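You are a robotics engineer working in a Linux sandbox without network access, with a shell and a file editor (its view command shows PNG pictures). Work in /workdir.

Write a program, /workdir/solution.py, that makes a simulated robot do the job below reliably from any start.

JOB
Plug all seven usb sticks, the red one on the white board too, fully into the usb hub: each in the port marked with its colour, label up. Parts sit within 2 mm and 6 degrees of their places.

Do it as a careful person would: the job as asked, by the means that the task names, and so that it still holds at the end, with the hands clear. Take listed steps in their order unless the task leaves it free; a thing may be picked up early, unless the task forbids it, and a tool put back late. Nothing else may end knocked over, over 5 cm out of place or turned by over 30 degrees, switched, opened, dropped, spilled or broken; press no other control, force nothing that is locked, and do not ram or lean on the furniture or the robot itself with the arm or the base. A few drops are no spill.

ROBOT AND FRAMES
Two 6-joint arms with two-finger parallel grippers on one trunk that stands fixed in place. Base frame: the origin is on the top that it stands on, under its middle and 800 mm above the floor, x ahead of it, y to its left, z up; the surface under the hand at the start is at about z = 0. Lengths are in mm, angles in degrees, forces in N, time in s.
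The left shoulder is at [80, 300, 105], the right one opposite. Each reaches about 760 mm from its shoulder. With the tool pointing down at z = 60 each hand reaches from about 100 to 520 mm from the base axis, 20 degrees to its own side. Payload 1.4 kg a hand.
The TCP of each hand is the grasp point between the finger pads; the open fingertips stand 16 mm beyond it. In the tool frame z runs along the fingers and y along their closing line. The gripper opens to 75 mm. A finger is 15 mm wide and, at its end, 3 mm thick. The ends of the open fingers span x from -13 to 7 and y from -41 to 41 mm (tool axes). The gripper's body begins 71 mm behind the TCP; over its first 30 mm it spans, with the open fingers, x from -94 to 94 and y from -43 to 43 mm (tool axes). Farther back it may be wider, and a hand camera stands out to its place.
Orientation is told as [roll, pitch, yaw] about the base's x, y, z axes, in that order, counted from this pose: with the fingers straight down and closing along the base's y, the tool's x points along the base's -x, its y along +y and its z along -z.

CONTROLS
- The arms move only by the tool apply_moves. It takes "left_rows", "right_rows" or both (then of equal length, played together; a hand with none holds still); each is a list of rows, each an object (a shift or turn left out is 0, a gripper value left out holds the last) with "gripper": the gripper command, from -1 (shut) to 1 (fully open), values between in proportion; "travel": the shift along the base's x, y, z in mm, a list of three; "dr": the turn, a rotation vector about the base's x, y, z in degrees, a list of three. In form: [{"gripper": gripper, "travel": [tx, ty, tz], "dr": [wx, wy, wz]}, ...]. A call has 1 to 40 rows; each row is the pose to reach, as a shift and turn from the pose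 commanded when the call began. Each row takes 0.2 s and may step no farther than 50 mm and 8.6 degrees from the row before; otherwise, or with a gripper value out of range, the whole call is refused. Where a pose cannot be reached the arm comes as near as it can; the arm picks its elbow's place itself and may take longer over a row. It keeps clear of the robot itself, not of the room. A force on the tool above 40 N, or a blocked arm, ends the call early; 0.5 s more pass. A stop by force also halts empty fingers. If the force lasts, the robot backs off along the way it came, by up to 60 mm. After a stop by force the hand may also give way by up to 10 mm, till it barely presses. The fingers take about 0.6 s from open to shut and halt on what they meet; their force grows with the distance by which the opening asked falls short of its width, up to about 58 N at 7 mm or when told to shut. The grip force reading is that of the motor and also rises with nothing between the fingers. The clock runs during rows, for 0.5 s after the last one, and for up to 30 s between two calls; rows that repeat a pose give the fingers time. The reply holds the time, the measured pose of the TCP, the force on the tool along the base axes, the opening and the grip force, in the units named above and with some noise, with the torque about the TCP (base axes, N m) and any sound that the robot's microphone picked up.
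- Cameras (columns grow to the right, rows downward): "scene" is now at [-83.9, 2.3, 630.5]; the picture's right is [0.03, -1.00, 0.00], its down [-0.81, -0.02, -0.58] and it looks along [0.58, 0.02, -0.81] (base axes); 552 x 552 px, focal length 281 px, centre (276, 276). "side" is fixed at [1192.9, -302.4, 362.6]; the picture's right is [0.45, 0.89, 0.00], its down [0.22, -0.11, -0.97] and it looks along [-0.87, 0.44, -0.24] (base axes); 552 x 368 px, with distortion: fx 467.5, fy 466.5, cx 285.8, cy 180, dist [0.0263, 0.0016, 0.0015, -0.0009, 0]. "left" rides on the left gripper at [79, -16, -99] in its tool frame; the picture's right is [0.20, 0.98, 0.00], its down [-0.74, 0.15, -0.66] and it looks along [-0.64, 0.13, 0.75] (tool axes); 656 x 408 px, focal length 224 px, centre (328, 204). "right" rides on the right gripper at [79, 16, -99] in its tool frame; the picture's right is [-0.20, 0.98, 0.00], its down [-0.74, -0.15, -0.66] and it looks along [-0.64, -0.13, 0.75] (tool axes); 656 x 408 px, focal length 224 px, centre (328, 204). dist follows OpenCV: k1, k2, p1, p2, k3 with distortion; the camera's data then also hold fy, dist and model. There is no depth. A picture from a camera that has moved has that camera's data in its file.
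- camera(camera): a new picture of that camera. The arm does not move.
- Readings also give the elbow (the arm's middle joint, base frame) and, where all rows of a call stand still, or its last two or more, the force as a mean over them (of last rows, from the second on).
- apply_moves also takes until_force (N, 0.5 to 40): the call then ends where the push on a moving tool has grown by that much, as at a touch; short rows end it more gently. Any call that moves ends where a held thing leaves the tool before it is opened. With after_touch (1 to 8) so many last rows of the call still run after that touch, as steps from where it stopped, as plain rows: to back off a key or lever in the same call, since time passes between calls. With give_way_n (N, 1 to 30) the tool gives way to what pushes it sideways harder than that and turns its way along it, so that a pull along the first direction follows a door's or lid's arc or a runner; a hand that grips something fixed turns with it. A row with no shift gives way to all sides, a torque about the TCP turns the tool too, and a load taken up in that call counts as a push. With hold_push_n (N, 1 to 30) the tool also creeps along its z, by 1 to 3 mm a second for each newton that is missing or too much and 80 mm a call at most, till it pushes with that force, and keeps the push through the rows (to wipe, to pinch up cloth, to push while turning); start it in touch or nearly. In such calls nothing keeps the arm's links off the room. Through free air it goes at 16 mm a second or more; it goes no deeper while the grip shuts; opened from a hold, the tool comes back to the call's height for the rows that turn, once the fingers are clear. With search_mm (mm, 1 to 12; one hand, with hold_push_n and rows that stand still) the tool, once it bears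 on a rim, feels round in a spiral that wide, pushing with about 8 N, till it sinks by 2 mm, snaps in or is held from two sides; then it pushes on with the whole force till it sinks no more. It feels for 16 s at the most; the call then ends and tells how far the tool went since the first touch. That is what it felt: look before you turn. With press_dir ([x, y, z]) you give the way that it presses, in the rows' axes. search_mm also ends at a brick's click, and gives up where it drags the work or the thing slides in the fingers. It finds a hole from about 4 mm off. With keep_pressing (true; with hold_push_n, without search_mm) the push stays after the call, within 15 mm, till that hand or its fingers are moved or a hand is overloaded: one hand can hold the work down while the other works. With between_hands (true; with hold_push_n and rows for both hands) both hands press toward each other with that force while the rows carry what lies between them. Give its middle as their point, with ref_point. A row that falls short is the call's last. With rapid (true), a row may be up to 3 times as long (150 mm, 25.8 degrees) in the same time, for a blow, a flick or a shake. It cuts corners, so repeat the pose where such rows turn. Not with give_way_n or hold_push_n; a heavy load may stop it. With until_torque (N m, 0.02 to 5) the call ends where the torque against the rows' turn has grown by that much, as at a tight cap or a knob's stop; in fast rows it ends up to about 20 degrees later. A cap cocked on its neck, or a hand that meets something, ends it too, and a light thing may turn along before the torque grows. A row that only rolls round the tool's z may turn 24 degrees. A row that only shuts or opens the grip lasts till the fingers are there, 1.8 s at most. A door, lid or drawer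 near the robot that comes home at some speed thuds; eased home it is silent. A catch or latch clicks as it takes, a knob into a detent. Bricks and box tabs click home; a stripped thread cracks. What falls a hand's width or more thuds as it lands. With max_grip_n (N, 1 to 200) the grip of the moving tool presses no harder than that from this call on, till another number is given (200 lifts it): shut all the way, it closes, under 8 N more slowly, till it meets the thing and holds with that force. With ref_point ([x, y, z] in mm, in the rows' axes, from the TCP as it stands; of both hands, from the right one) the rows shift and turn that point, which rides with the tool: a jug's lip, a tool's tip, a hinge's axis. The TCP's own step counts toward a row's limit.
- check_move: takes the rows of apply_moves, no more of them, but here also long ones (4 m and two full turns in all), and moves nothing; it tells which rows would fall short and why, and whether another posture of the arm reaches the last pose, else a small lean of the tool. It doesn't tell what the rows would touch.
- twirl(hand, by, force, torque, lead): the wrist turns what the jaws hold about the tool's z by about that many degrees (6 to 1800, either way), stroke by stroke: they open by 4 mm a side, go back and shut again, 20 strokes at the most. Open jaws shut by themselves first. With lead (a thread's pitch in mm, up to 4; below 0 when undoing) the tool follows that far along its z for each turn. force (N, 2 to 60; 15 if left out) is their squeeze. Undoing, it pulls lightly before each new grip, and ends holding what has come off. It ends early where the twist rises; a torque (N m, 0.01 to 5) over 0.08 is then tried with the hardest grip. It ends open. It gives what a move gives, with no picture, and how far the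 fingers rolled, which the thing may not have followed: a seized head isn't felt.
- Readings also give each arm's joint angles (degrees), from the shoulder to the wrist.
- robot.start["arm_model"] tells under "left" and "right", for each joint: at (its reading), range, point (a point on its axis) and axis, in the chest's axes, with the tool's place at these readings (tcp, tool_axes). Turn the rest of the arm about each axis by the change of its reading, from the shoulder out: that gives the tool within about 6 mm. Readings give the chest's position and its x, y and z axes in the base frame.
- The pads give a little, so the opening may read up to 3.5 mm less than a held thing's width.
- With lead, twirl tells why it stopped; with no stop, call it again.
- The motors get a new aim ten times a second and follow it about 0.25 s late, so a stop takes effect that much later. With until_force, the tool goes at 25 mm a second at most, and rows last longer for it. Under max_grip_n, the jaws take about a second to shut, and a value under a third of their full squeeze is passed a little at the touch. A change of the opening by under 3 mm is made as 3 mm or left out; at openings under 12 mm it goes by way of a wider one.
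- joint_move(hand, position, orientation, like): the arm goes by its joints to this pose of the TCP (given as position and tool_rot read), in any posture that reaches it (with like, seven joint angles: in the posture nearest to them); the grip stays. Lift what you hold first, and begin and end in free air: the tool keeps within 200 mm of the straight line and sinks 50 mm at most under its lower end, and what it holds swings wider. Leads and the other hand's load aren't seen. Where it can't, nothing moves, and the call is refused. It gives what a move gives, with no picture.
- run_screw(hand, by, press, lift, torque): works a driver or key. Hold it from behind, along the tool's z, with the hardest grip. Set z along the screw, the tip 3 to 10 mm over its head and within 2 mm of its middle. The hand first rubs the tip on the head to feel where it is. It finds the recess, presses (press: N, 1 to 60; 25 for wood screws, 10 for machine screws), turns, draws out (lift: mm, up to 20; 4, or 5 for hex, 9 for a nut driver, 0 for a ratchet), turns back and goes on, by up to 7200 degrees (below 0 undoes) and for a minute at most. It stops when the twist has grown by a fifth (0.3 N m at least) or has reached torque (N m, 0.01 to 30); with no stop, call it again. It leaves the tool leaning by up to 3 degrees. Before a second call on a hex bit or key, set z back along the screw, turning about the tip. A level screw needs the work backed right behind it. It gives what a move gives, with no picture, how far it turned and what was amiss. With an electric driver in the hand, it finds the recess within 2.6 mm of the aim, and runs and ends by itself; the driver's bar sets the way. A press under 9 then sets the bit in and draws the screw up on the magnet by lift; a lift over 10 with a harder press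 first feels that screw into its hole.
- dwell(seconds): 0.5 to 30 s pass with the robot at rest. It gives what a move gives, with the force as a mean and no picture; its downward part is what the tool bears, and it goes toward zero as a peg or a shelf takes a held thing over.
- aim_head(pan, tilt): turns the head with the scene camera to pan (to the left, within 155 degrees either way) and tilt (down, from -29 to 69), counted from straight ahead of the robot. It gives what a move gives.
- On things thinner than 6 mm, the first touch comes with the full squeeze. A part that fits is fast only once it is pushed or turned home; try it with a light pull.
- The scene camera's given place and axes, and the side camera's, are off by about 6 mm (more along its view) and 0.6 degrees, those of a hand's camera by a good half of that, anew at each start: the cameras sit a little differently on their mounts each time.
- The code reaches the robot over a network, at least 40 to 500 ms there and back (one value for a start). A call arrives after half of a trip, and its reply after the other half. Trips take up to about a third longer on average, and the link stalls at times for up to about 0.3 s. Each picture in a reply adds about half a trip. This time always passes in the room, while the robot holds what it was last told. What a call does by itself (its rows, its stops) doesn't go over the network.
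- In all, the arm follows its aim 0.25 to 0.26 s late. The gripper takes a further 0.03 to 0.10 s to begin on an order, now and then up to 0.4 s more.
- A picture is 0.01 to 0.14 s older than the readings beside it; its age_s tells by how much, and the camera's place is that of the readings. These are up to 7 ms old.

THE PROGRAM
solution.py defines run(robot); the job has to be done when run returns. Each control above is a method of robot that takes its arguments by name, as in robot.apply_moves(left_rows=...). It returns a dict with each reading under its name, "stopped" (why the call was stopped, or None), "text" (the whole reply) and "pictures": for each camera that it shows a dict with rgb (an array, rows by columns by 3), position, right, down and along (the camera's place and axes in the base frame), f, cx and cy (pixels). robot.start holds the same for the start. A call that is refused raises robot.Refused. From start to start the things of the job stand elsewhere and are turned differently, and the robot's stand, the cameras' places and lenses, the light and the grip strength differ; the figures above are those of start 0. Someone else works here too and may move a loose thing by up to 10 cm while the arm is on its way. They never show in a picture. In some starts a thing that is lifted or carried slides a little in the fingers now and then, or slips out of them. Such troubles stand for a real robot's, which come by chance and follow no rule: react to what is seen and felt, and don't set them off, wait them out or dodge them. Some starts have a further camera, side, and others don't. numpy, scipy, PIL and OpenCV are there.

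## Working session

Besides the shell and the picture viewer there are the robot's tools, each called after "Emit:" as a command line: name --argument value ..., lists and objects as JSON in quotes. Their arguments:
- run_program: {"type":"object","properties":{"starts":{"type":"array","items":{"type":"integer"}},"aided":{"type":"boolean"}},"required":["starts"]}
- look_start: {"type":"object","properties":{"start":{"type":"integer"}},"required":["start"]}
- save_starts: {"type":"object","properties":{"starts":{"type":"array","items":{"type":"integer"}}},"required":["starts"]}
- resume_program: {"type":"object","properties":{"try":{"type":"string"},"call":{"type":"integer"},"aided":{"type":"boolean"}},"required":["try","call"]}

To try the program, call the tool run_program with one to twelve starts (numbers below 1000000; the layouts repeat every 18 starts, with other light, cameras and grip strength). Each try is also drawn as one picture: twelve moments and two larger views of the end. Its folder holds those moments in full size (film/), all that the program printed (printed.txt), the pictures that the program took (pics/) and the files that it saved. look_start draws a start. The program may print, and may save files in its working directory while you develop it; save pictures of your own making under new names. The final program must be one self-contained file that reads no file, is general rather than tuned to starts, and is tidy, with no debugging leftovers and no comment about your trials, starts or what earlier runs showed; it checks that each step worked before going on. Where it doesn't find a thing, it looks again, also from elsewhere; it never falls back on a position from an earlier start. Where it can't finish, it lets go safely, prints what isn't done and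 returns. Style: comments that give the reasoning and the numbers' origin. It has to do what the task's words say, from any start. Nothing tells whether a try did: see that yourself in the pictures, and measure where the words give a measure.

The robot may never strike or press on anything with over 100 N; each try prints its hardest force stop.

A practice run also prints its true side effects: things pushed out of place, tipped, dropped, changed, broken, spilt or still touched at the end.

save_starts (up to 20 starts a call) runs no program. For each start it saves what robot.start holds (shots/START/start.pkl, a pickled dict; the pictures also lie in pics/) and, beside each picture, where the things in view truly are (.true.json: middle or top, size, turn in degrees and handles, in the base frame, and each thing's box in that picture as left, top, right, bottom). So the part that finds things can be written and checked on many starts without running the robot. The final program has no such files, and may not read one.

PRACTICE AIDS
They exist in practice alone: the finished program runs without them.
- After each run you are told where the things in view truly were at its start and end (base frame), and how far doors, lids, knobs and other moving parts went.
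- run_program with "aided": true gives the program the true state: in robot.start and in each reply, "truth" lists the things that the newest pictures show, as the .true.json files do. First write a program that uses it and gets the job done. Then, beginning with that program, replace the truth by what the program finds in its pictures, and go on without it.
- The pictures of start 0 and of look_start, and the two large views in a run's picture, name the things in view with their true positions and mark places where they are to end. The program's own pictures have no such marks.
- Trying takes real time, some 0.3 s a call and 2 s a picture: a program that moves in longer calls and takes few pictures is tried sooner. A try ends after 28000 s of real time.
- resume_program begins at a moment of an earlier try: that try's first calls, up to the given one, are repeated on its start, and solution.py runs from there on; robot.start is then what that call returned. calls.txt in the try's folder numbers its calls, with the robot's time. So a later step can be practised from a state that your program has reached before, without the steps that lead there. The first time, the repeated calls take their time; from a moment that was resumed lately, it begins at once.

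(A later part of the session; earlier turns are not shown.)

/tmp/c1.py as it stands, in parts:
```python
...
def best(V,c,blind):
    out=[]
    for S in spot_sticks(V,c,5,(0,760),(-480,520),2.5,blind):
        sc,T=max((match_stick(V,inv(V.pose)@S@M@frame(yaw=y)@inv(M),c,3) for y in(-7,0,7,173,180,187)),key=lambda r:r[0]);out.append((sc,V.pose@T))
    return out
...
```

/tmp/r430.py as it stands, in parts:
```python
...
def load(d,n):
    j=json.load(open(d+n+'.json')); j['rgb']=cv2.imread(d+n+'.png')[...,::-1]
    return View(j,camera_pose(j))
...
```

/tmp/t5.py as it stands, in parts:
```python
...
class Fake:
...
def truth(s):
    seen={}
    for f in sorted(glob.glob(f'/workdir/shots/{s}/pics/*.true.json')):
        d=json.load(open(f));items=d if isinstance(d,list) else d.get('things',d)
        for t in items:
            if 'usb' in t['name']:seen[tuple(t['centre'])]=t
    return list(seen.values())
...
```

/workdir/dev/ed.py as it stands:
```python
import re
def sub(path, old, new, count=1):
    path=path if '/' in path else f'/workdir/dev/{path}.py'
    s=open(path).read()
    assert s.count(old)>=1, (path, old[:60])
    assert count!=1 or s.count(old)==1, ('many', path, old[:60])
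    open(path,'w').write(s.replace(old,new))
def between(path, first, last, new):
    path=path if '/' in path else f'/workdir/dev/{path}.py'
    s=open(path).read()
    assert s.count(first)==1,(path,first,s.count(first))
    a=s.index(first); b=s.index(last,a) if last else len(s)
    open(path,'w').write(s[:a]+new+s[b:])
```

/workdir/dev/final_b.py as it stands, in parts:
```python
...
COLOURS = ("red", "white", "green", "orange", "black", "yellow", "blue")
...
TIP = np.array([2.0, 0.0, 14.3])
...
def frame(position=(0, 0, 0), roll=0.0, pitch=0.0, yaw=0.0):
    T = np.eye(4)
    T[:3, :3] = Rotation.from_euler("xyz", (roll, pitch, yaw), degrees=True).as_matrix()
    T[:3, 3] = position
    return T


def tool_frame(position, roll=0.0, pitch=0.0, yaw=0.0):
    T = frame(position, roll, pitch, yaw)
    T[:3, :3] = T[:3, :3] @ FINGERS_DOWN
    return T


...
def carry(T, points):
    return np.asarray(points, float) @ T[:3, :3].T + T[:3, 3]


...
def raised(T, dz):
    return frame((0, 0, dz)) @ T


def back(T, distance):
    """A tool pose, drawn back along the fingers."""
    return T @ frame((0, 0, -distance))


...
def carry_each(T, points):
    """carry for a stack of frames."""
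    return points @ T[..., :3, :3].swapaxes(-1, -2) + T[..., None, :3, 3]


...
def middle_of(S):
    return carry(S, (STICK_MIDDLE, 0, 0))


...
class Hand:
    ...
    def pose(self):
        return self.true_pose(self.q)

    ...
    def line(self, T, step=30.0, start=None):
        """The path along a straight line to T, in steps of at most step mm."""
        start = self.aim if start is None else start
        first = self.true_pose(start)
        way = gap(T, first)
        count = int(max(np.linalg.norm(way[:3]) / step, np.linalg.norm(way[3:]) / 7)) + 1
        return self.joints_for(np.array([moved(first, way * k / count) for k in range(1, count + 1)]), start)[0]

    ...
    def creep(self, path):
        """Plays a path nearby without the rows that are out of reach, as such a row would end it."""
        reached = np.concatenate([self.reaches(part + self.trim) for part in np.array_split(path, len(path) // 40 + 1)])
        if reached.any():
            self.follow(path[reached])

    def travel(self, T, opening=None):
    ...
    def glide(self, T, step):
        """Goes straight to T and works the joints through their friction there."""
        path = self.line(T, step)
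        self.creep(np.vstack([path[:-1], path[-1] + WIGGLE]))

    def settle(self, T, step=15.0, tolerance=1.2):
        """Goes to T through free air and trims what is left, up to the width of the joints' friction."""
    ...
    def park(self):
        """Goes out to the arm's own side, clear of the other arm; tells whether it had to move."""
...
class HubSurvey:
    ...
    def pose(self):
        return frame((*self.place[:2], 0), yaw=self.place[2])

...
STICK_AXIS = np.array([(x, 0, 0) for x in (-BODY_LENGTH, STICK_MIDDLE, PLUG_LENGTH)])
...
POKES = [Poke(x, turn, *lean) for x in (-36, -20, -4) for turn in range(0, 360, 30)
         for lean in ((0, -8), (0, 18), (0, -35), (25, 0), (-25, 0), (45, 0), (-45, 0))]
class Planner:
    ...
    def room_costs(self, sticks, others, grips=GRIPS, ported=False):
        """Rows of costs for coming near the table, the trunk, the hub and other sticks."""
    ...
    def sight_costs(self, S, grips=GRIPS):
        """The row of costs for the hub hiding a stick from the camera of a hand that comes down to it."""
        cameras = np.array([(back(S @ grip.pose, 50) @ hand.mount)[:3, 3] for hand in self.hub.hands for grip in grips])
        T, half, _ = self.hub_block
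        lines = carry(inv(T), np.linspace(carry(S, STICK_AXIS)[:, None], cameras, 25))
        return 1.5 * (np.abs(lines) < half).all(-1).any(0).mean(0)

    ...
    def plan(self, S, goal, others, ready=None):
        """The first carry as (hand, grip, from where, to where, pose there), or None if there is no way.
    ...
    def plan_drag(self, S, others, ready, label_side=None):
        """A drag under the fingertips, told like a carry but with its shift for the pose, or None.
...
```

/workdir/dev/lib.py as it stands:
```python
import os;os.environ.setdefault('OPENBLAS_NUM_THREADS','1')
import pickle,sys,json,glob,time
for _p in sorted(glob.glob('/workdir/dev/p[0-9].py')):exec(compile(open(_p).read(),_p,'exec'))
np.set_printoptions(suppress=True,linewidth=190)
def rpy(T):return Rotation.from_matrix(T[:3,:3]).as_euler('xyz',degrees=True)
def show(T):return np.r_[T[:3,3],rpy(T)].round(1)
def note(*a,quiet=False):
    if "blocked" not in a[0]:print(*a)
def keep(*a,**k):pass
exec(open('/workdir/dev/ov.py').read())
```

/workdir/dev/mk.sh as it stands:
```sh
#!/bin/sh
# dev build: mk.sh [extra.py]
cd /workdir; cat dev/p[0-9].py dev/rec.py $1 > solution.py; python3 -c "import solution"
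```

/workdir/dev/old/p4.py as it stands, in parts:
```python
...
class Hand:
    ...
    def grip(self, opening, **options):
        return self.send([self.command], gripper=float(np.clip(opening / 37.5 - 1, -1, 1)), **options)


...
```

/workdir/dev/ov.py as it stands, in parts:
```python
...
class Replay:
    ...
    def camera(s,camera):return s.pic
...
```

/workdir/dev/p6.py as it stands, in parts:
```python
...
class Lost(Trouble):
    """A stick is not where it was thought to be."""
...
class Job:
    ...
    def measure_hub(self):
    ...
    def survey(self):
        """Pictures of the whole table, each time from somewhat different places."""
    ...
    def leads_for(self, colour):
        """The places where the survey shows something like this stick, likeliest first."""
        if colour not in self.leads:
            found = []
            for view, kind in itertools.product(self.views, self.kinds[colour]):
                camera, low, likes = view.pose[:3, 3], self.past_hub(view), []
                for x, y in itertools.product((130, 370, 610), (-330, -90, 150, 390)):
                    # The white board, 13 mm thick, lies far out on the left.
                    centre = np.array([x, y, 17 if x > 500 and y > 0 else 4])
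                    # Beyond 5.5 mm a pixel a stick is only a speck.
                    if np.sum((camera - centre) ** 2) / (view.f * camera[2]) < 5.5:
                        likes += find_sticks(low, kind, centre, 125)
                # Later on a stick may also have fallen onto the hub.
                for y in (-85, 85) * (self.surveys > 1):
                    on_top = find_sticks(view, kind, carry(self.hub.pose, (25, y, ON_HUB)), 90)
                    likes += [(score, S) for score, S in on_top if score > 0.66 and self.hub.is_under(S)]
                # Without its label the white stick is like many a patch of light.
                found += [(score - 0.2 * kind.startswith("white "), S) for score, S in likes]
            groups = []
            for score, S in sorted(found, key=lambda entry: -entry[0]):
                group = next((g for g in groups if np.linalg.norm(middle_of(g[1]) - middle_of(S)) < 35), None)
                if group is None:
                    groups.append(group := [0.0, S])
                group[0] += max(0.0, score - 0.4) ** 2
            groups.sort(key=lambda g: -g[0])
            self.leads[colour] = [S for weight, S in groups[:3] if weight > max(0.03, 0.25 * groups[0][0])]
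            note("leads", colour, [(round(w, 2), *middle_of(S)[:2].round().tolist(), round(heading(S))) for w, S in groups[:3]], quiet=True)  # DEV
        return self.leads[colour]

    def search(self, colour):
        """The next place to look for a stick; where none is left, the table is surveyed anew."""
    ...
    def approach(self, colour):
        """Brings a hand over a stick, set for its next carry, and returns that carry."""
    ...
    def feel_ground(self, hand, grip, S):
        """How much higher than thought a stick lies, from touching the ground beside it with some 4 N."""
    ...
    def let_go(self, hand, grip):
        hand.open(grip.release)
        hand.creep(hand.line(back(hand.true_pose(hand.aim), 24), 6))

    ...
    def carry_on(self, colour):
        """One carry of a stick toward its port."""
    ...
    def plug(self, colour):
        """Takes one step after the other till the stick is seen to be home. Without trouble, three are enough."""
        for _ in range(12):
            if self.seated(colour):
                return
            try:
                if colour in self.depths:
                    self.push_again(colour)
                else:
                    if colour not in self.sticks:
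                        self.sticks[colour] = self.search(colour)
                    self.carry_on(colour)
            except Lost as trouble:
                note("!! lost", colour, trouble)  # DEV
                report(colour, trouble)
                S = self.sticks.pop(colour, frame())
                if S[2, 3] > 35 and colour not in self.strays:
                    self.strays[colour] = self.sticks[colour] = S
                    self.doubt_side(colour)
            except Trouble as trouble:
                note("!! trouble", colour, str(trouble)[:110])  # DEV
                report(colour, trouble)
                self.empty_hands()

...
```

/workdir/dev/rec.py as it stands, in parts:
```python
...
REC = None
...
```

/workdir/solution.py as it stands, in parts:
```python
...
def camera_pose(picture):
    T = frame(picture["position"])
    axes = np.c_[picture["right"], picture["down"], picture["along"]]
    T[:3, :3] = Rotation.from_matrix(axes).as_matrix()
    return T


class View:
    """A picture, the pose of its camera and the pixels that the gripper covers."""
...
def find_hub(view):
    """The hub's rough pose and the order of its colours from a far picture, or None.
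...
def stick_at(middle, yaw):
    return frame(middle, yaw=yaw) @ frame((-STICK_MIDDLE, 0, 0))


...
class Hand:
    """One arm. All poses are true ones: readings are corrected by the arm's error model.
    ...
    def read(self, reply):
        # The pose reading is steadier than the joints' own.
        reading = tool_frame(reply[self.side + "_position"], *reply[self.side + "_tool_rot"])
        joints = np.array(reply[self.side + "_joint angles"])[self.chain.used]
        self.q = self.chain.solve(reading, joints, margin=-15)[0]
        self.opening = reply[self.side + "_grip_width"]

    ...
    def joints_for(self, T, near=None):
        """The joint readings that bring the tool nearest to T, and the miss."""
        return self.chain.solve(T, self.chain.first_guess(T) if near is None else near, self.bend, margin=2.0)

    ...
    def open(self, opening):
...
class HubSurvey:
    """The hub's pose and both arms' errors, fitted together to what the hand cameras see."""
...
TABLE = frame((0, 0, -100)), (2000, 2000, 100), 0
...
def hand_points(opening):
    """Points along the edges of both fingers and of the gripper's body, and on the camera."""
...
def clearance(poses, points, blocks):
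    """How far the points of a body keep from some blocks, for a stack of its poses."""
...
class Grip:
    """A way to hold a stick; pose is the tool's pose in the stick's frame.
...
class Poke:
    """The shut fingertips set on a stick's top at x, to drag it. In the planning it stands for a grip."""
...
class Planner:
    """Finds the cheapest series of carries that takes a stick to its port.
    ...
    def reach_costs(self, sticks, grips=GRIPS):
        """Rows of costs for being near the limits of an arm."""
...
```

```bash
cd /workdir && python3 - <<'E'
import glob,os,cv2,numpy as np
d='runs/035_start417/pics/'
ps=sorted(glob.glob(d+'*.png'),key=lambda p:int(os.path.basename(p).split('_')[0]))
print([os.path.basename(p)[:-4] for p in ps[28:40]])
t=[cv2.resize(cv2.imread(p),(492,306),interpolation=cv2.INTER_AREA) for p in ps[30:33]]
cv2.imwrite('/tmp/m.png',np.hstack(t))
E
cat > /tmp/t67.py <<'E'
exec(open('/tmp/t5.py').read().split("if __name__")[0])
def note(*a,**k):pass
for s in range(18):
    t=truth(s)[0];print(s,t['centre'],t['yaw'],round(np.hypot(t['centre'][0]-80,t['centre'][1]-300)),end=' | ')
print()
st=pickle.load(open(f'/workdir/shots/3/start.pkl','rb'));rb=Fake(st);hands=[Hand(rb,x) for x in('left','right')]
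p=st['pictures']['scene'];hub=HubSurvey(hands,*find_hub(View(p,camera_pose(p))))
P=Planner(hub);h=hands[0];print(h.chain.low,h.chain.high,h.chain.foot)
xs=np.arange(600,860,4);S=np.array([stick_at((x,300,17),90) for x in xs]);S0=np.array([stick_at((x,300,4),90) for x in xs])
def far(gs,names):
    r=P.reach_costs(S,gs)[:,:len(gs)]
    for k,g in enumerate(gs):
        room=clearance((S0@g.pose)[:1],hand_points(g.opening)[np.abs(hand_points(g.opening)[:,2]-14.3)>12],[TABLE])[0]
        ok=np.isfinite(r[:,k])
        if ok.any():print(names[k],'far',xs[ok].max()-80,'room',round(room,1),'cost at far',r[ok,k][-1].round(1),h.joints_for((S@g.pose)[ok][-1])[0].round())
ps=(-36,-42,-45,-48);far([Grip(t,p) for t in (90,-90) for p in ps],[(t,p) for t in (90,-90) for p in ps])
L=[(t,r,p) for t in range(0,360,30) for r,p in ((0,-35),(0,-45),(45,0),(-45,0),(55,0),(-55,0),(62,0),(-62,0),(55,-20),(-55,-20))]
gs=[Poke(-20,*l) for l in L];r=P.reach_costs(S,gs)[:,:len(gs)];best={}
for k,l in enumerate(L):
    ok=np.isfinite(r[:,k])
    if ok.any() and xs[ok].max()>best.get(l[1:],(0,))[0]:best[l[1:]]=(xs[ok].max(),k)
far([gs[k] for _,k in best.values()],[L[k] for _,k in best.values()])
E
python3 /tmp/t67.py; sed -n 140,213p solution.py
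```

```text
['133_right', '138_right', '153_left', '163_left', '172_left', '176_scene', '180_left', '185_left', '190_left', '195_left', '200_left', '207_right']
0 [679.0, 355.0, 17.0] -89.0 602 | 1 [605.0, 405.0, 17.0] -91.0 535 | 2 [621.0, 393.0, 17.0] -89.0 549 | 3 [668.0, 342.0, 17.0] -96.0 589 | 4 [635.0, 259.0, 17.0] -85.0 557 | 5 [605.0, 336.0, 17.0] -93.0 526 | 6 [625.0, 352.0, 17.0] -79.0 547 | 7 [657.0, 352.0, 17.0] -88.0 579 | 8 [605.0, 352.0, 17.0] -87.0 528 | 9 [671.0, 261.0, 17.0] -92.0 592 | 10 [684.0, 312.0, 17.0] -88.0 604 | 11 [569.0, 303.0, 17.0] -81.0 489 | 12 [594.0, 366.0, 17.0] -92.0 518 | 13 [550.0, 373.0, 17.0] -86.0 476 | 14 [647.0, 389.0, 17.0] -91.0 574 | 15 [649.0, 385.0, 17.0] -93.0 575 | 16 [623.0, 301.0, 17.0] -80.0 543 | 17 [630.0, 318.0, 17.0] -93.0 550 | 
[-148.  -88.   29.  -88.    2. -118.] [173. 118. 175.  88. 178. 118.] [ 59.9 300.3]
(-90, -36) far 596 room 13.7 cost at far 1.5 [ 0. 63. 32. 45. 90.  0.]
(-90, -42) far 624 room 12.8 cost at far 1.7 [ 0. 65. 31. 38. 90.  0.]
(-90, -45) far 636 room 9.9 cost at far 1.6 [ 0. 65. 33. 33. 90.  0.]
(-90, -48) far 652 room 3.0 cost at far 1.8 [ 0. 67. 31. 30. 90.  0.]
(30, -45, 0) far 680 room 16.3 cost at far 1.9 [  3.  68.  31.  36. 113. 115.]
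(0, -55, 0) far 712 room 13.9 cost at far 1.5 [-4. 73. 31. 17. 87. 88.]
(0, -62, 0) far 728 room 12.2 cost at far 1.2 [-4. 74. 34.  6. 87. 88.]
(0, -55, -20) far 712 room 13.7 cost at far 1.4 [ -0.  71.  32.  16. 101.  73.]
(150, 45, 0) far 680 room 16.3 cost at far 1.8 [  -2.   68.   31.   36.   68. -114.]
(150, 55, 0) far 712 room 13.9 cost at far 1.6 [  -3.   72.   31.   22.   64. -110.]
(150, 62, 0) far 728 room 12.2 cost at far 1.4 [  -3.   74.   33.   11.   61. -107.]
(180, 55, -20) far 712 room 13.7 cost at far 1.4 [  1.  71.  32.  16.  80. -73.]
(270, 0, -35) far 592 room 20.6 cost at far 1.0 [ 1. 62. 31. 47. 90.  0.]
(270, 0, -45) far 636 room 16.7 cost at far 1.2 [ 1. 65. 31. 35. 90.  0.]
class Chain:
    """An arm's joints, from the model that the robot gives at the start. All methods take stacks."""

    def __init__(self, model, chest):
        self.used = [i for i, axis in enumerate(model["axis"]) if np.any(axis)]
        self.at = np.array(model["at"])[self.used]
        self.low, self.high = np.array(model["range"], float)[self.used].T
        # The elbow is straight at a reading of 14 degrees. Near there a millimetre of reach is several
        # degrees of it and the arm swings, so the last 15 degrees, worth 5 mm, are left unused.
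        self.low[2] = 29
        axes = np.array(model["axis"])[self.used]
        self.axes = axes / np.linalg.norm(axes, axis=1, keepdims=True)
        self.points = np.array(model["point"])[self.used] + chest
        self.tool = frame(np.array(model["tcp"]) + chest)
        self.tool[:3, :3] = Rotation.from_matrix(np.array(model["tool_axes"]).T).as_matrix()
        self.cross = np.array([np.cross(np.eye(3), axis) for axis in self.axes])
        self.foot = self.points[0, :2]

    def forward(self, q):
        """The tool's pose, and a point and the direction of each joint's axis."""
        angles = np.radians(q - self.at)[..., None, None]
        turns = np.eye(3) + np.sin(angles) * self.cross + (1 - np.cos(angles)) * (self.cross @ self.cross)
        links = np.zeros((*turns.shape[:-2], 4, 4))
        links[..., :3, :3], links[..., 3, 3] = turns, 1
        links[..., :3, 3] = self.points - (turns @ self.points[..., None])[..., 0]
        for i in range(1, 6):
            links[..., i, :, :] = links[..., i - 1, :, :] @ links[..., i, :, :]
        points, axes = ((links[..., :3, :3] @ v[..., None])[..., 0] for v in (self.points, self.axes))
        return links[..., 5, :, :] @ self.tool, points + links[..., :3, 3], axes

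    def weight_torques(self, q):
        """Torques (N m) of the links' weights, with masses (kg) usual for an arm of this size."""
        _, points, axes = self.forward(q)
        torques = np.zeros(np.shape(q))
        for last, ends, mass in ((1, [1, 2], 1.5), (2, [2, 3], 1.0), (3, [4], 0.45), (5, [5], 0.9)):
            arm = (points[..., ends, :].mean(-2, keepdims=True) - points) / 1000
            torques += 9.81 * mass * (axes[..., 1] * arm[..., 0] - axes[..., 0] * arm[..., 1]) * (np.arange(6) <= last)
        return torques

    def first_guess(self, T):
        """The starting posture, swung toward the tool pose T."""
        wrist = carry_each(T, np.array([(-44, 0, -170)]))[..., 0, :2] - self.foot
        bearing = np.degrees(np.arctan2(wrist[..., 1], wrist[..., 0]))
        yaw = np.degrees(np.arctan2(-T[..., 1, 0], -T[..., 0, 0]))
        q = np.tile(self.at, (*bearing.shape, 1))
        q[..., 0], q[..., 5] = bearing * self.axes[0, 2], wrap(yaw - bearing) * np.sign(self.axes[5, 2])
        return q

    def solve(self, T, q, bend=lambda q: 0, margin=0.0):
        """The joint angles from q on that come nearest to T, and the miss in mm or degrees.

        bend(q) is what the true angles have over q. The joints keep margin degrees from their limits.
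        """
        low, high = self.low + margin, self.high - margin
        q = np.clip(np.broadcast_to(q, (*T.shape[:-2], 6)), low, high)
        for _ in range(18):
            now, points, axes = self.forward(q + bend(q))
            turn = np.degrees(np.cross(now[..., :3, :3], T[..., :3, :3], axis=-2).sum(-1) / 2)
            miss = np.concatenate([T[..., :3, 3] - now[..., :3, 3], turn], -1)
            size = np.linalg.norm(miss, axis=-1)
            if size.max() < 0.02:
                break
            J = np.concatenate([np.radians(np.cross(axes, now[..., None, :3, 3] - points)), axes], -1)
            pull = (J @ miss[..., None])[..., 0]
            J[((q <= low) & (pull < 0)) | ((q >= high) & (pull > 0))] = 0
            damping = (0.001 + 0.01 * size)[..., None, None] * np.eye(6)
            step = np.linalg.solve(J @ J.swapaxes(-1, -2) + damping, J @ miss[..., None])[..., 0]
            q = np.clip(q + step / np.maximum(1, np.abs(step).max(-1, keepdims=True) / 25), low, high)
        return q, size


# ---------------------------------------------------------------------------- pictures

BLUR = 0.6  # px; the width of an edge in a sharp picture
```

View /tmp/m.png

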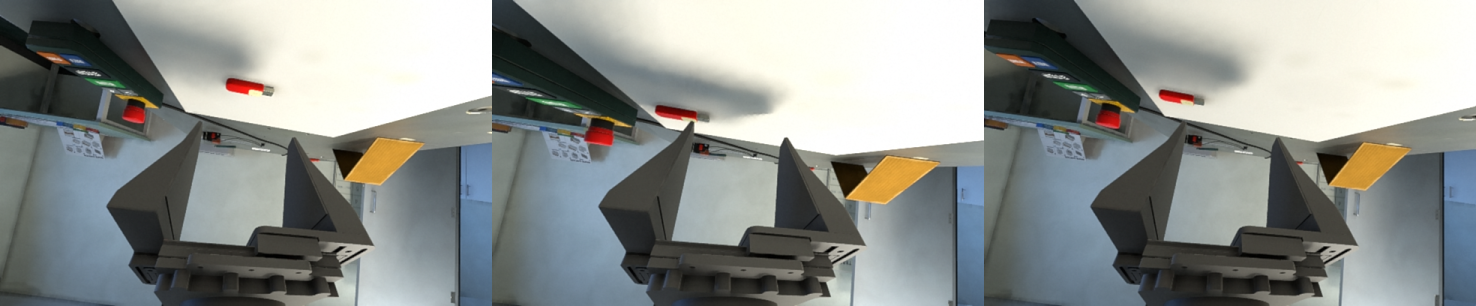

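```bash
cd /workdir && python3 - <<'E'
import json,glob,pickle
for s in (0,3,4,9,10,16):
    seen={}
    for f in sorted(glob.glob(f'shots/{s}/pics/*.true.json')):
        d=json.load(open(f));items=d if isinstance(d,list) else d.get('things',d)
        for t in items: seen[t['name']]=t
    print(s,[(n,t['centre'],t.get('size'),t.get('yaw')) for n,t in seen.items() if 'board' in n or ('pendant' in n and 'key' not in n) or 'hub' in n or 'stop' in n])
seen={}
for n,k,o in pickle.load(open('runs/031_start306/log.pkl','rb')):
    for t in o.get('truth') or []: seen[t['name']]=t
for n,t in seen.items():
    if t['centre'][0]>480 and t['centre'][1]>0: print(n,t['centre'],t.get('size'),t.get('yaw'),t.get('foot_top_z'))
E
python3 - <<'E'
import cv2,numpy as np
a=cv2.imread('/workdir/runs/035_start417/pics/176_scene.png');b=cv2.imread('/workdir/runs/035_start417/pics/000_side.png')
c=cv2.resize(a[90:270,110:330],None,fx=3,fy=3,interpolation=cv2.INTER_CUBIC);b=cv2.resize(b,None,fx=540/368,fy=540/368,interpolation=cv2.INTER_CUBIC)[:540]
cv2.imwrite('/tmp/m.png',np.hstack([c[:b.shape[0]],b]))
E
```

```text
0 []
3 []
4 [('white plastic board', [622.0, 314.0, 6.0], [328.0, 331.0, 13.0], -86.0)]
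9 [('white plastic board', [666.0, 318.0, 6.0], [328.0, 331.0, 13.0], -93.0)]
10 []
16 [('white plastic board', [606.0, 355.0, 6.0], [328.0, 331.0, 13.0], -81.0)]Traceback (most recent call last):
  File "<stdin>", line 9, in <module>
FileNotFoundError: [Errno 2] No such file or directory: 'runs/031_start306/log.pkl'
```

View /tmp/m.png

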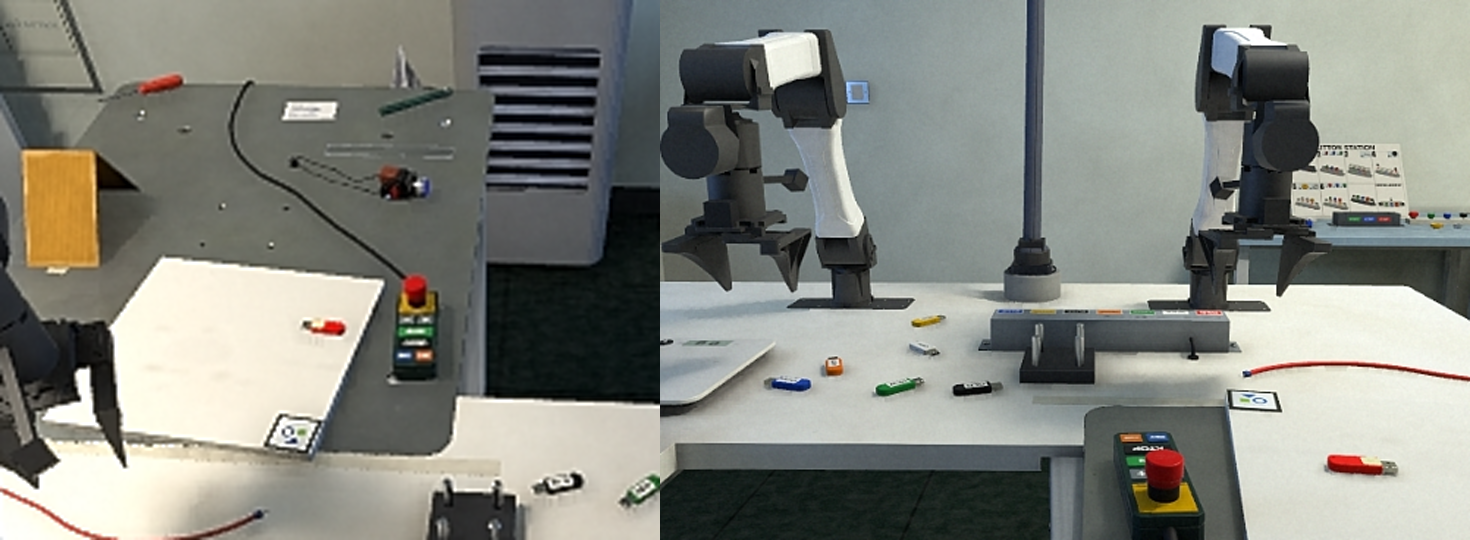

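```bash
cd /workdir && grep -n -A14 '^class Poke' dev/p5.py; grep -n -A3 '^POKES' dev/p5.py; sed -n '/def plan_drag/,/def can_take/p' dev/p5.py; sed -n '/def search/,/def spot/p' dev/p6.py;  sed -n '/def drag/,/def set_down/p' dev/p6.py
```

```text
98:class Poke:
99-    """The shut fingertips set on a stick's top at x, to drag it. In the planning it stands for a grip."""
100-
101-    opening = release = roll = 0
102-
103-    def __init__(self, x, turn, roll, pitch):
104-        self.pose = frame(yaw=turn) @ tool_frame((0, 0, 0), roll, pitch)
105-        self.pose[:2, 3] = (x, 0) - carry(self.pose, TIP - (pitch / 10, 0, 0))[:2]
106-        self.pose[2, 3] = BODY_HALF_HEIGHT - carry(self.pose, fingers(BLADE, 0))[..., 2].min()
107-        self.cost = (abs(roll) + abs(pitch + 8)) / 80 + abs(x + 20) / 40
108-        self.name = ("poke", x, turn, roll, pitch)  # DEV
109-
110-
111-GRIPS = ([Grip(turn, pitch) for turn in (0, 180, 90, -90) for pitch in (18, 6, -8, -18, -28, -36, -42)]
112-         + [Grip(turn, pitch, 0, ahead) for turn, ahead in ((0, 15), (0, 29), (180, 9), (180, -16))
121:POKES = [Poke(x, turn, *lean) for x in (-36, -20, -4) for turn in range(0, 360, 30)
122-         for lean in ((0, -8), (0, 18), (0, -35), (25, 0), (-25, 0), (45, 0), (-45, 0))]
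123-
124-
    def plan_drag(self, S, others, ready, label_side=None):
        """A drag under the fingertips, told like a carry but with its shift for the pose, or None.

        A flat stick is dragged 60 mm toward open ground. One that stands on its edge is pulled
        over, if there is room then away from its label_side, so that the label comes up.
        """
        standing, level, start = label_side is not None, above_table(S), place_name(S)
        shifts = np.array([(S @ frame(yaw=yaw))[:3, 0] for yaw in range(0, 360, 30)]) * (25 if standing else 60)
        strokes = np.array([[frame(share * shift) @ level for share in (0, 0.5, 1)] for shift in shifts])
        # No grip gets within some 85 mm of an arm's axis, and pins stand behind the hub.
        shunned = [*((frame((*hand.chain.foot, 0)), (0, 0, 100), 85) for hand in self.hub.hands),
                   (self.hub.pose @ frame((130, 0, 0)), (40, HUB_SIZE[1] / 2, 20), 0)]
        room = np.minimum(60, clearance(strokes, STICK_AXIS, [*TRUNK, *PLATES, self.hub_block, *shunned,
                                                             *map(stick_block, others)]))
        useful = np.abs(shifts @ S[:3, 1]) > 20 if standing else room[:, 2] > room[:, 0] + 10
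        useful &= room.min(1) > min(room[0, 0], 12) - 2
        if not useful.any():
            return None
        shifts, strokes = shifts[useful], raised(strokes[useful], EDGE_RISE * standing)
        worth = 1.5 * (shifts @ label_side > 0) if standing else -room[useful, 2] / 20
        poses, ways = strokes.reshape(-1, 4, 4), [(hand, poke) for hand in self.hub.hands for poke in POKES]
        rows = self.reach_costs(poses, POKES) + self.room_costs(poses, others, POKES)
        rows = rows.reshape(len(shifts), 3, -1).max(1)
        rows += (worth[:, None] + self.sight_costs(level, POKES) + self.doubt_costs(start, ways)
                 - [0.4 * (way == ready) for way in ways])
        for way in np.argsort(rows.min(0))[:min(40, np.isfinite(rows.min(0)).sum())]:
            k = rows[:, way].argmin()
            if self.in_reach(*ways[way], strokes[k][::-1]):
                note("  drag", ways[way][0].side, ways[way][1].name, shifts[k].round(), room[useful][k].round(), quiet=True)  # DEV
                return (*ways[way], start, "aside", shifts[k])
            note("   blocked", "drag", ways[way][0].side, ways[way][1].name, quiet=True)  # DEV
            self.doubt(start, *ways[way], np.inf)
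        return None

    def can_take(self, hand, grip, S):
    def search(self, colour):
        """The next place to look for a stick; where none is left, the table is surveyed anew."""
        if not self.leads_for(colour) and self.searches[colour] < 3:
            self.searches[colour] += 1
            if self.searches[colour] > 1:
                self.doubt_side(colour)
            self.survey()
        if not self.leads_for(colour):
            raise Lost("it is nowhere to be seen")
        return self.leads[colour].pop(0)

    def spot(self, hand, colour):
    def drag(self, hand, colour, poke, shift):
        """Pulls a stick along or over, under shut fingertips that press on its top with some 4 N."""
        S = raised(self.sticks[colour], EDGE_RISE * (self.goal(colour) == "flat"))
        hand.settle(raised(S @ poke.pose, 14))
        top = raised(S @ poke.pose, self.feel_ground(hand, poke, S) - 4)
        hand.glide(top, 6)
        self.sticks[colour] = frame(shift) @ self.sticks[colour]
        self.doubt_side(colour)
        hand.creep(hand.line(frame(shift) @ top, 4))
        self.let_go(hand, poke)

    def set_down(self, hand, grip, S):
```

```bash
cd /workdir && python3 - <<'E'
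import sys; sys.path.insert(0,'dev')
from ed import *
sub('p5','''    """The shut fingertips set on a stick's top at x, to drag it. In the planning it stands for a grip."""

    opening = release = roll = 0

    def __init__(self, x, turn, roll, pitch):
        self.pose = frame(yaw=turn) @ tool_frame((0, 0, 0), roll, pitch)
        self.pose[:2, 3] = (x, 0) - carry(self.pose, TIP - (pitch / 10, 0, 0))[:2]
''','''    """The shut fingertips set on a stick's top at x, to drag it. In the planning it stands for a grip.

    Leaning fingers may reach some mm beyond the stick's axis: if they miss its top, they then hook it.
    """

    opening = release = roll = 0

    def __init__(self, x, turn, roll, pitch, beyond=0):
        self.pose = frame(yaw=turn) @ tool_frame((0, 0, 0), roll, pitch)
        onward = beyond * self.pose[:2, 2] / np.linalg.norm(self.pose[:2, 2])
        self.pose[:2, 3] = (x, 0) + onward - carry(self.pose, TIP - (pitch / 10, 0, 0))[:2]
''')
sub('p5','''(45, 0), (-45, 0))]
''','''(45, 0), (-45, 0))]
# The grips reach 640 mm from an arm's axis. Lying on its side, the shut hand clears the ground up to 745 mm.
GRIP_REACH = 640.0
FAR_POKES = [Poke(-20, turn, roll, 0, 7) for turn in range(0, 360, 15) for roll in (45, -45, 54, -54, 62, -62)]
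''')
sub('p5','''        A flat stick is dragged 60 mm toward open ground. One that stands on its edge is pulled
        over, if there is room then away from its label_side, so that the label comes up.
''','''        A flat stick is dragged 60 mm toward open ground within reach. One that stands on its edge is
        pulled over, if there is room then away from its label_side, so that the label comes up.
''')
sub('p5','''                                                             *map(stick_block, others)]))
        useful =''','''                                                             *map(stick_block, others)]))
        middles = carry_each(strokes, STICK_AXIS)[..., 1, :2]
        spare = GRIP_REACH - np.min([np.linalg.norm(middles - hand.chain.foot, axis=-1) for hand in self.hub.hands], 0)
        room, pokes = np.minimum(room, spare), FAR_POKES if spare[0, 0] < 50 else POKES
        useful =''')
sub('p5','''for hand in self.hub.hands for poke in POKES]
        rows = self.reach_costs(poses, POKES) + self.room_costs(poses, others, POKES)''','''for hand in self.hub.hands for poke in pokes]
        rows = self.reach_costs(poses, pokes) + self.room_costs(poses, others, pokes)''')
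sub('p5','self.sight_costs(level, POKES)','self.sight_costs(level, pokes)')
sub('p6','''                for x, y in itertools.product((130, 370, 610), (-330, -90, 150, 390)):
''','''                for x, y in (*itertools.product((130, 370, 610), (-330, -90, 150, 390)), (820, 350)):
''')
sub('p6','''        """The next place to look for a stick; where none is left, the table is surveyed anew."""
        if not self.leads_for(colour) and self.searches[colour] < 3:
''','''        """Takes the next place to look for a stick, if there is any even after three more surveys."""
        while not self.leads_for(colour) and self.searches[colour] < 3:
''')
sub('p6','''        if not self.leads_for(colour):
            raise Lost("it is nowhere to be seen")
        return self.leads[colour].pop(0)
''','''        if self.leads[colour]:
            self.sticks[colour] = self.leads[colour].pop(0)
        return colour in self.sticks
''')
sub('p6','''                else:
                    if colour not in self.sticks:
                        self.sticks[colour] = self.search(colour)
                    self.carry_on(colour)
''','''                elif colour in self.sticks or self.search(colour):
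                    self.carry_on(colour)
                else:
                    return
''')
E
cat > dev/e40.py <<'E'
# dev: pushes the red stick out of reach first, to practise the far drag
def _run(self):
    self.measure_hub(); self.survey()
    for colour in COLOURS:
        if self.leads_for(colour): self.sticks[colour] = self.leads[colour].pop(0)
    rng = np.random.default_rng(int(abs(REC.start['left_position'][0] * 977 + REC.start['right_position'][2] * 131)))
    hand = self.hands[0]
    self.approach('red'); S = self.sticks['red']; m = middle_of(S)[:2] - hand.chain.foot; r = np.linalg.norm(m)
    goal = rng.uniform(648, 728); d = goal - r
    out = np.r_[m / r, 0]; shift = out * d
    pokes = [Poke(-20, t, roll, 0, -13) for t in range(0, 360, 15) for roll in (54, -54)]
    poses = np.array([S, frame(shift) @ S]); rows = self.planner.reach_costs(poses, pokes)[:, :len(pokes)].max(0)
    rows += [-3 * (S @ p.pose)[:3, 2] @ out for p in pokes]
    poke = pokes[int(rows.argmin())]
    hand.travel(back(S @ poke.pose, 70), 0)
    P = frame(-out * 6) @ S @ poke.pose
    hand.settle(raised(P, 14))
    low = raised(S, -8); rise = self.feel_ground(hand, poke, frame(-out * 6) @ low)
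    top = raised(P, rise - 8 - 1); hand.glide(top, 6)
    hand.creep(hand.line(frame(shift + 10 * out) @ top, 4)); self.let_go(hand, poke); hand.park()
    REC.loud = -5; note('pushed out', round(d), 'to', round(goal), [t['centre'] for t in REC.camera(camera='scene').get('truth') or [] if t['name'] == 'usb stick'][:1])
    self.sticks['red'] = frame(out * max(0, d - 100)) @ S
    self.plug('red')
Job.run = _run
E
sh dev/mk.sh dev/e40.py; cat > /tmp/t68.py <<'E'
exec(open('/tmp/t5.py').read().split("if __name__")[0])
def note(*a,**k):
    if 'drag' in a[0]:print(*a)
st=pickle.load(open(f'/workdir/shots/3/start.pkl','rb'));rb=Fake(st);hands=[Hand(rb,x) for x in('left','right')]
p=st['pictures']['scene'];hub=HubSurvey(hands,*find_hub(View(p,camera_pose(p))))
P=Planner(hub);P.in_reach=lambda *a:True
for m,yaw in (((690,300,17),90),((706,281,17),84),((730,400,17),100),((760,330,17),90),((784,312,17),92),((784,312,17),10),((810,312,17),92)):
    S=stick_at(m,yaw);t0=time.time();print(m,yaw,'plan',P.plan(S,'red',[]) is not None,end=' ');P.plan_drag(S,[],None) or print('none')
E
python3 /tmp/t68.py
```

```text
(690, 300, 17) 90 plan True   drag left ('poke', -20, 345, -45, 0) [-52.  30.   0.] [10. 36. 60.]
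(706, 281, 17) 84 plan False   drag left ('poke', -20, 345, -45, 0) [-60.   6.   0.] [-6. 24. 53.]
(730, 400, 17) 100 plan False   drag left ('poke', -20, 165, 45, 0) [-59. -10.   0.] [-37.  -7.  23.]
(760, 330, 17) 90 plan False   drag left ('poke', -20, 180, 54, 0) [-60.   0.   0.] [-61. -31.  -1.]
(784, 312, 17) 92 plan False   drag left ('poke', -20, 180, 62, 0) [-60.  -2.   0.] [-84. -54. -24.]
(784, 312, 17) 10 plan False   drag left ('poke', -20, 240, 54, 0) [-59. -10.   0.] [-84. -55. -25.]
(810, 312, 17) 92 plan False   drag left ('poke', -20, 15, -62, 0) [-60.  -2.   0.] [-110.  -80.  -50.]
```

```bash
cd /workdir; ls; ls dev; cat dev/e40.py; cat dev/mk.sh; cat dev/final.py; wc -l dev/p?.py; ls runs | tail -5
```

```text
dev
montage.py
pics
runs
shots
solution.py
start0
e20.py
e21.py
e23.py
e30.py
e31.py
e32.py
e40.py
ed.py
final.py
final_a.py
final_b.py
geo.py
h.py
hub0.py
hub1.py
kin0.py
lib.py
mk.sh
mont.py
n.sh
old
ov.py
p0.py
p1.py
p2.py
p3.py
p4.py
p5.py
p6.py
rec.py
t_stickgeo.py
t_stickgeo2.py
v1
v2
v3
v4
v5
v6
v7
v8
# dev: pushes the red stick out of reach first, to practise the far drag
def _run(self):
    self.measure_hub(); self.survey()
    for colour in COLOURS:
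        if self.leads_for(colour): self.sticks[colour] = self.leads[colour].pop(0)
    rng = np.random.default_rng(int(abs(REC.start['left_position'][0] * 977 + REC.start['right_position'][2] * 131)))
    hand = self.hands[0]
    self.approach('red'); S = self.sticks['red']; m = middle_of(S)[:2] - hand.chain.foot; r = np.linalg.norm(m)
    goal = rng.uniform(648, 728); d = goal - r
    out = np.r_[m / r, 0]; shift = out * d
    pokes = [Poke(-20, t, roll, 0, -13) for t in range(0, 360, 15) for roll in (54, -54)]
    poses = np.array([S, frame(shift) @ S]); rows = self.planner.reach_costs(poses, pokes)[:, :len(pokes)].max(0)
    rows += [-3 * (S @ p.pose)[:3, 2] @ out for p in pokes]
    poke = pokes[int(rows.argmin())]
    hand.travel(back(S @ poke.pose, 70), 0)
    P = frame(-out * 6) @ S @ poke.pose
    hand.settle(raised(P, 14))
    low = raised(S, -8); rise = self.feel_ground(hand, poke, frame(-out * 6) @ low)
    top = raised(P, rise - 8 - 1); hand.glide(top, 6)
    hand.creep(hand.line(frame(shift + 10 * out) @ top, 4)); self.let_go(hand, poke); hand.park()
    REC.loud = -5; note('pushed out', round(d), 'to', round(goal), [t['centre'] for t in REC.camera(camera='scene').get('truth') or [] if t['name'] == 'usb stick'][:1])
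    self.sticks['red'] = frame(out * max(0, d - 100)) @ S
    self.plug('red')
Job.run = _run
#!/bin/sh
# dev build: mk.sh [extra.py]
cd /workdir; cat dev/p[0-9].py dev/rec.py $1 > solution.py; python3 -c "import solution"
# builds the tidy solution: python3 dev/final.py [target]
import glob,re,sys
out=[]
for p in sorted(glob.glob('/workdir/dev/p[0-9].py')):
    for l in open(p).read().split('\n')[:-1]:
        m=re.match(r'(\s*).*# DEV: (.*)',l)
        if m: out.append(m[1]+m[2])
        elif '# DEV' not in l: out.append(l)
s=re.sub(r'\n+(# -{20,} )',r'\n\n\n\1','\n'.join(out)+'\n')
assert not re.search(r'\b(note|keep|show|rpy)\(|REC|truth',s)
compile(s,'s','exec');open(sys.argv[1] if len(sys.argv)>1 else '/workdir/solution.py','w').write(s)
print(len(out),'lines; longest',max(map(len,out)))
    51 dev/p0.py
   155 dev/p1.py
   311 dev/p2.py
   260 dev/p3.py
   404 dev/p4.py
   356 dev/p5.py
   623 dev/p6.py
  2160 total
034_start433
034_start434
034_start435
035_start417
035_start430
```

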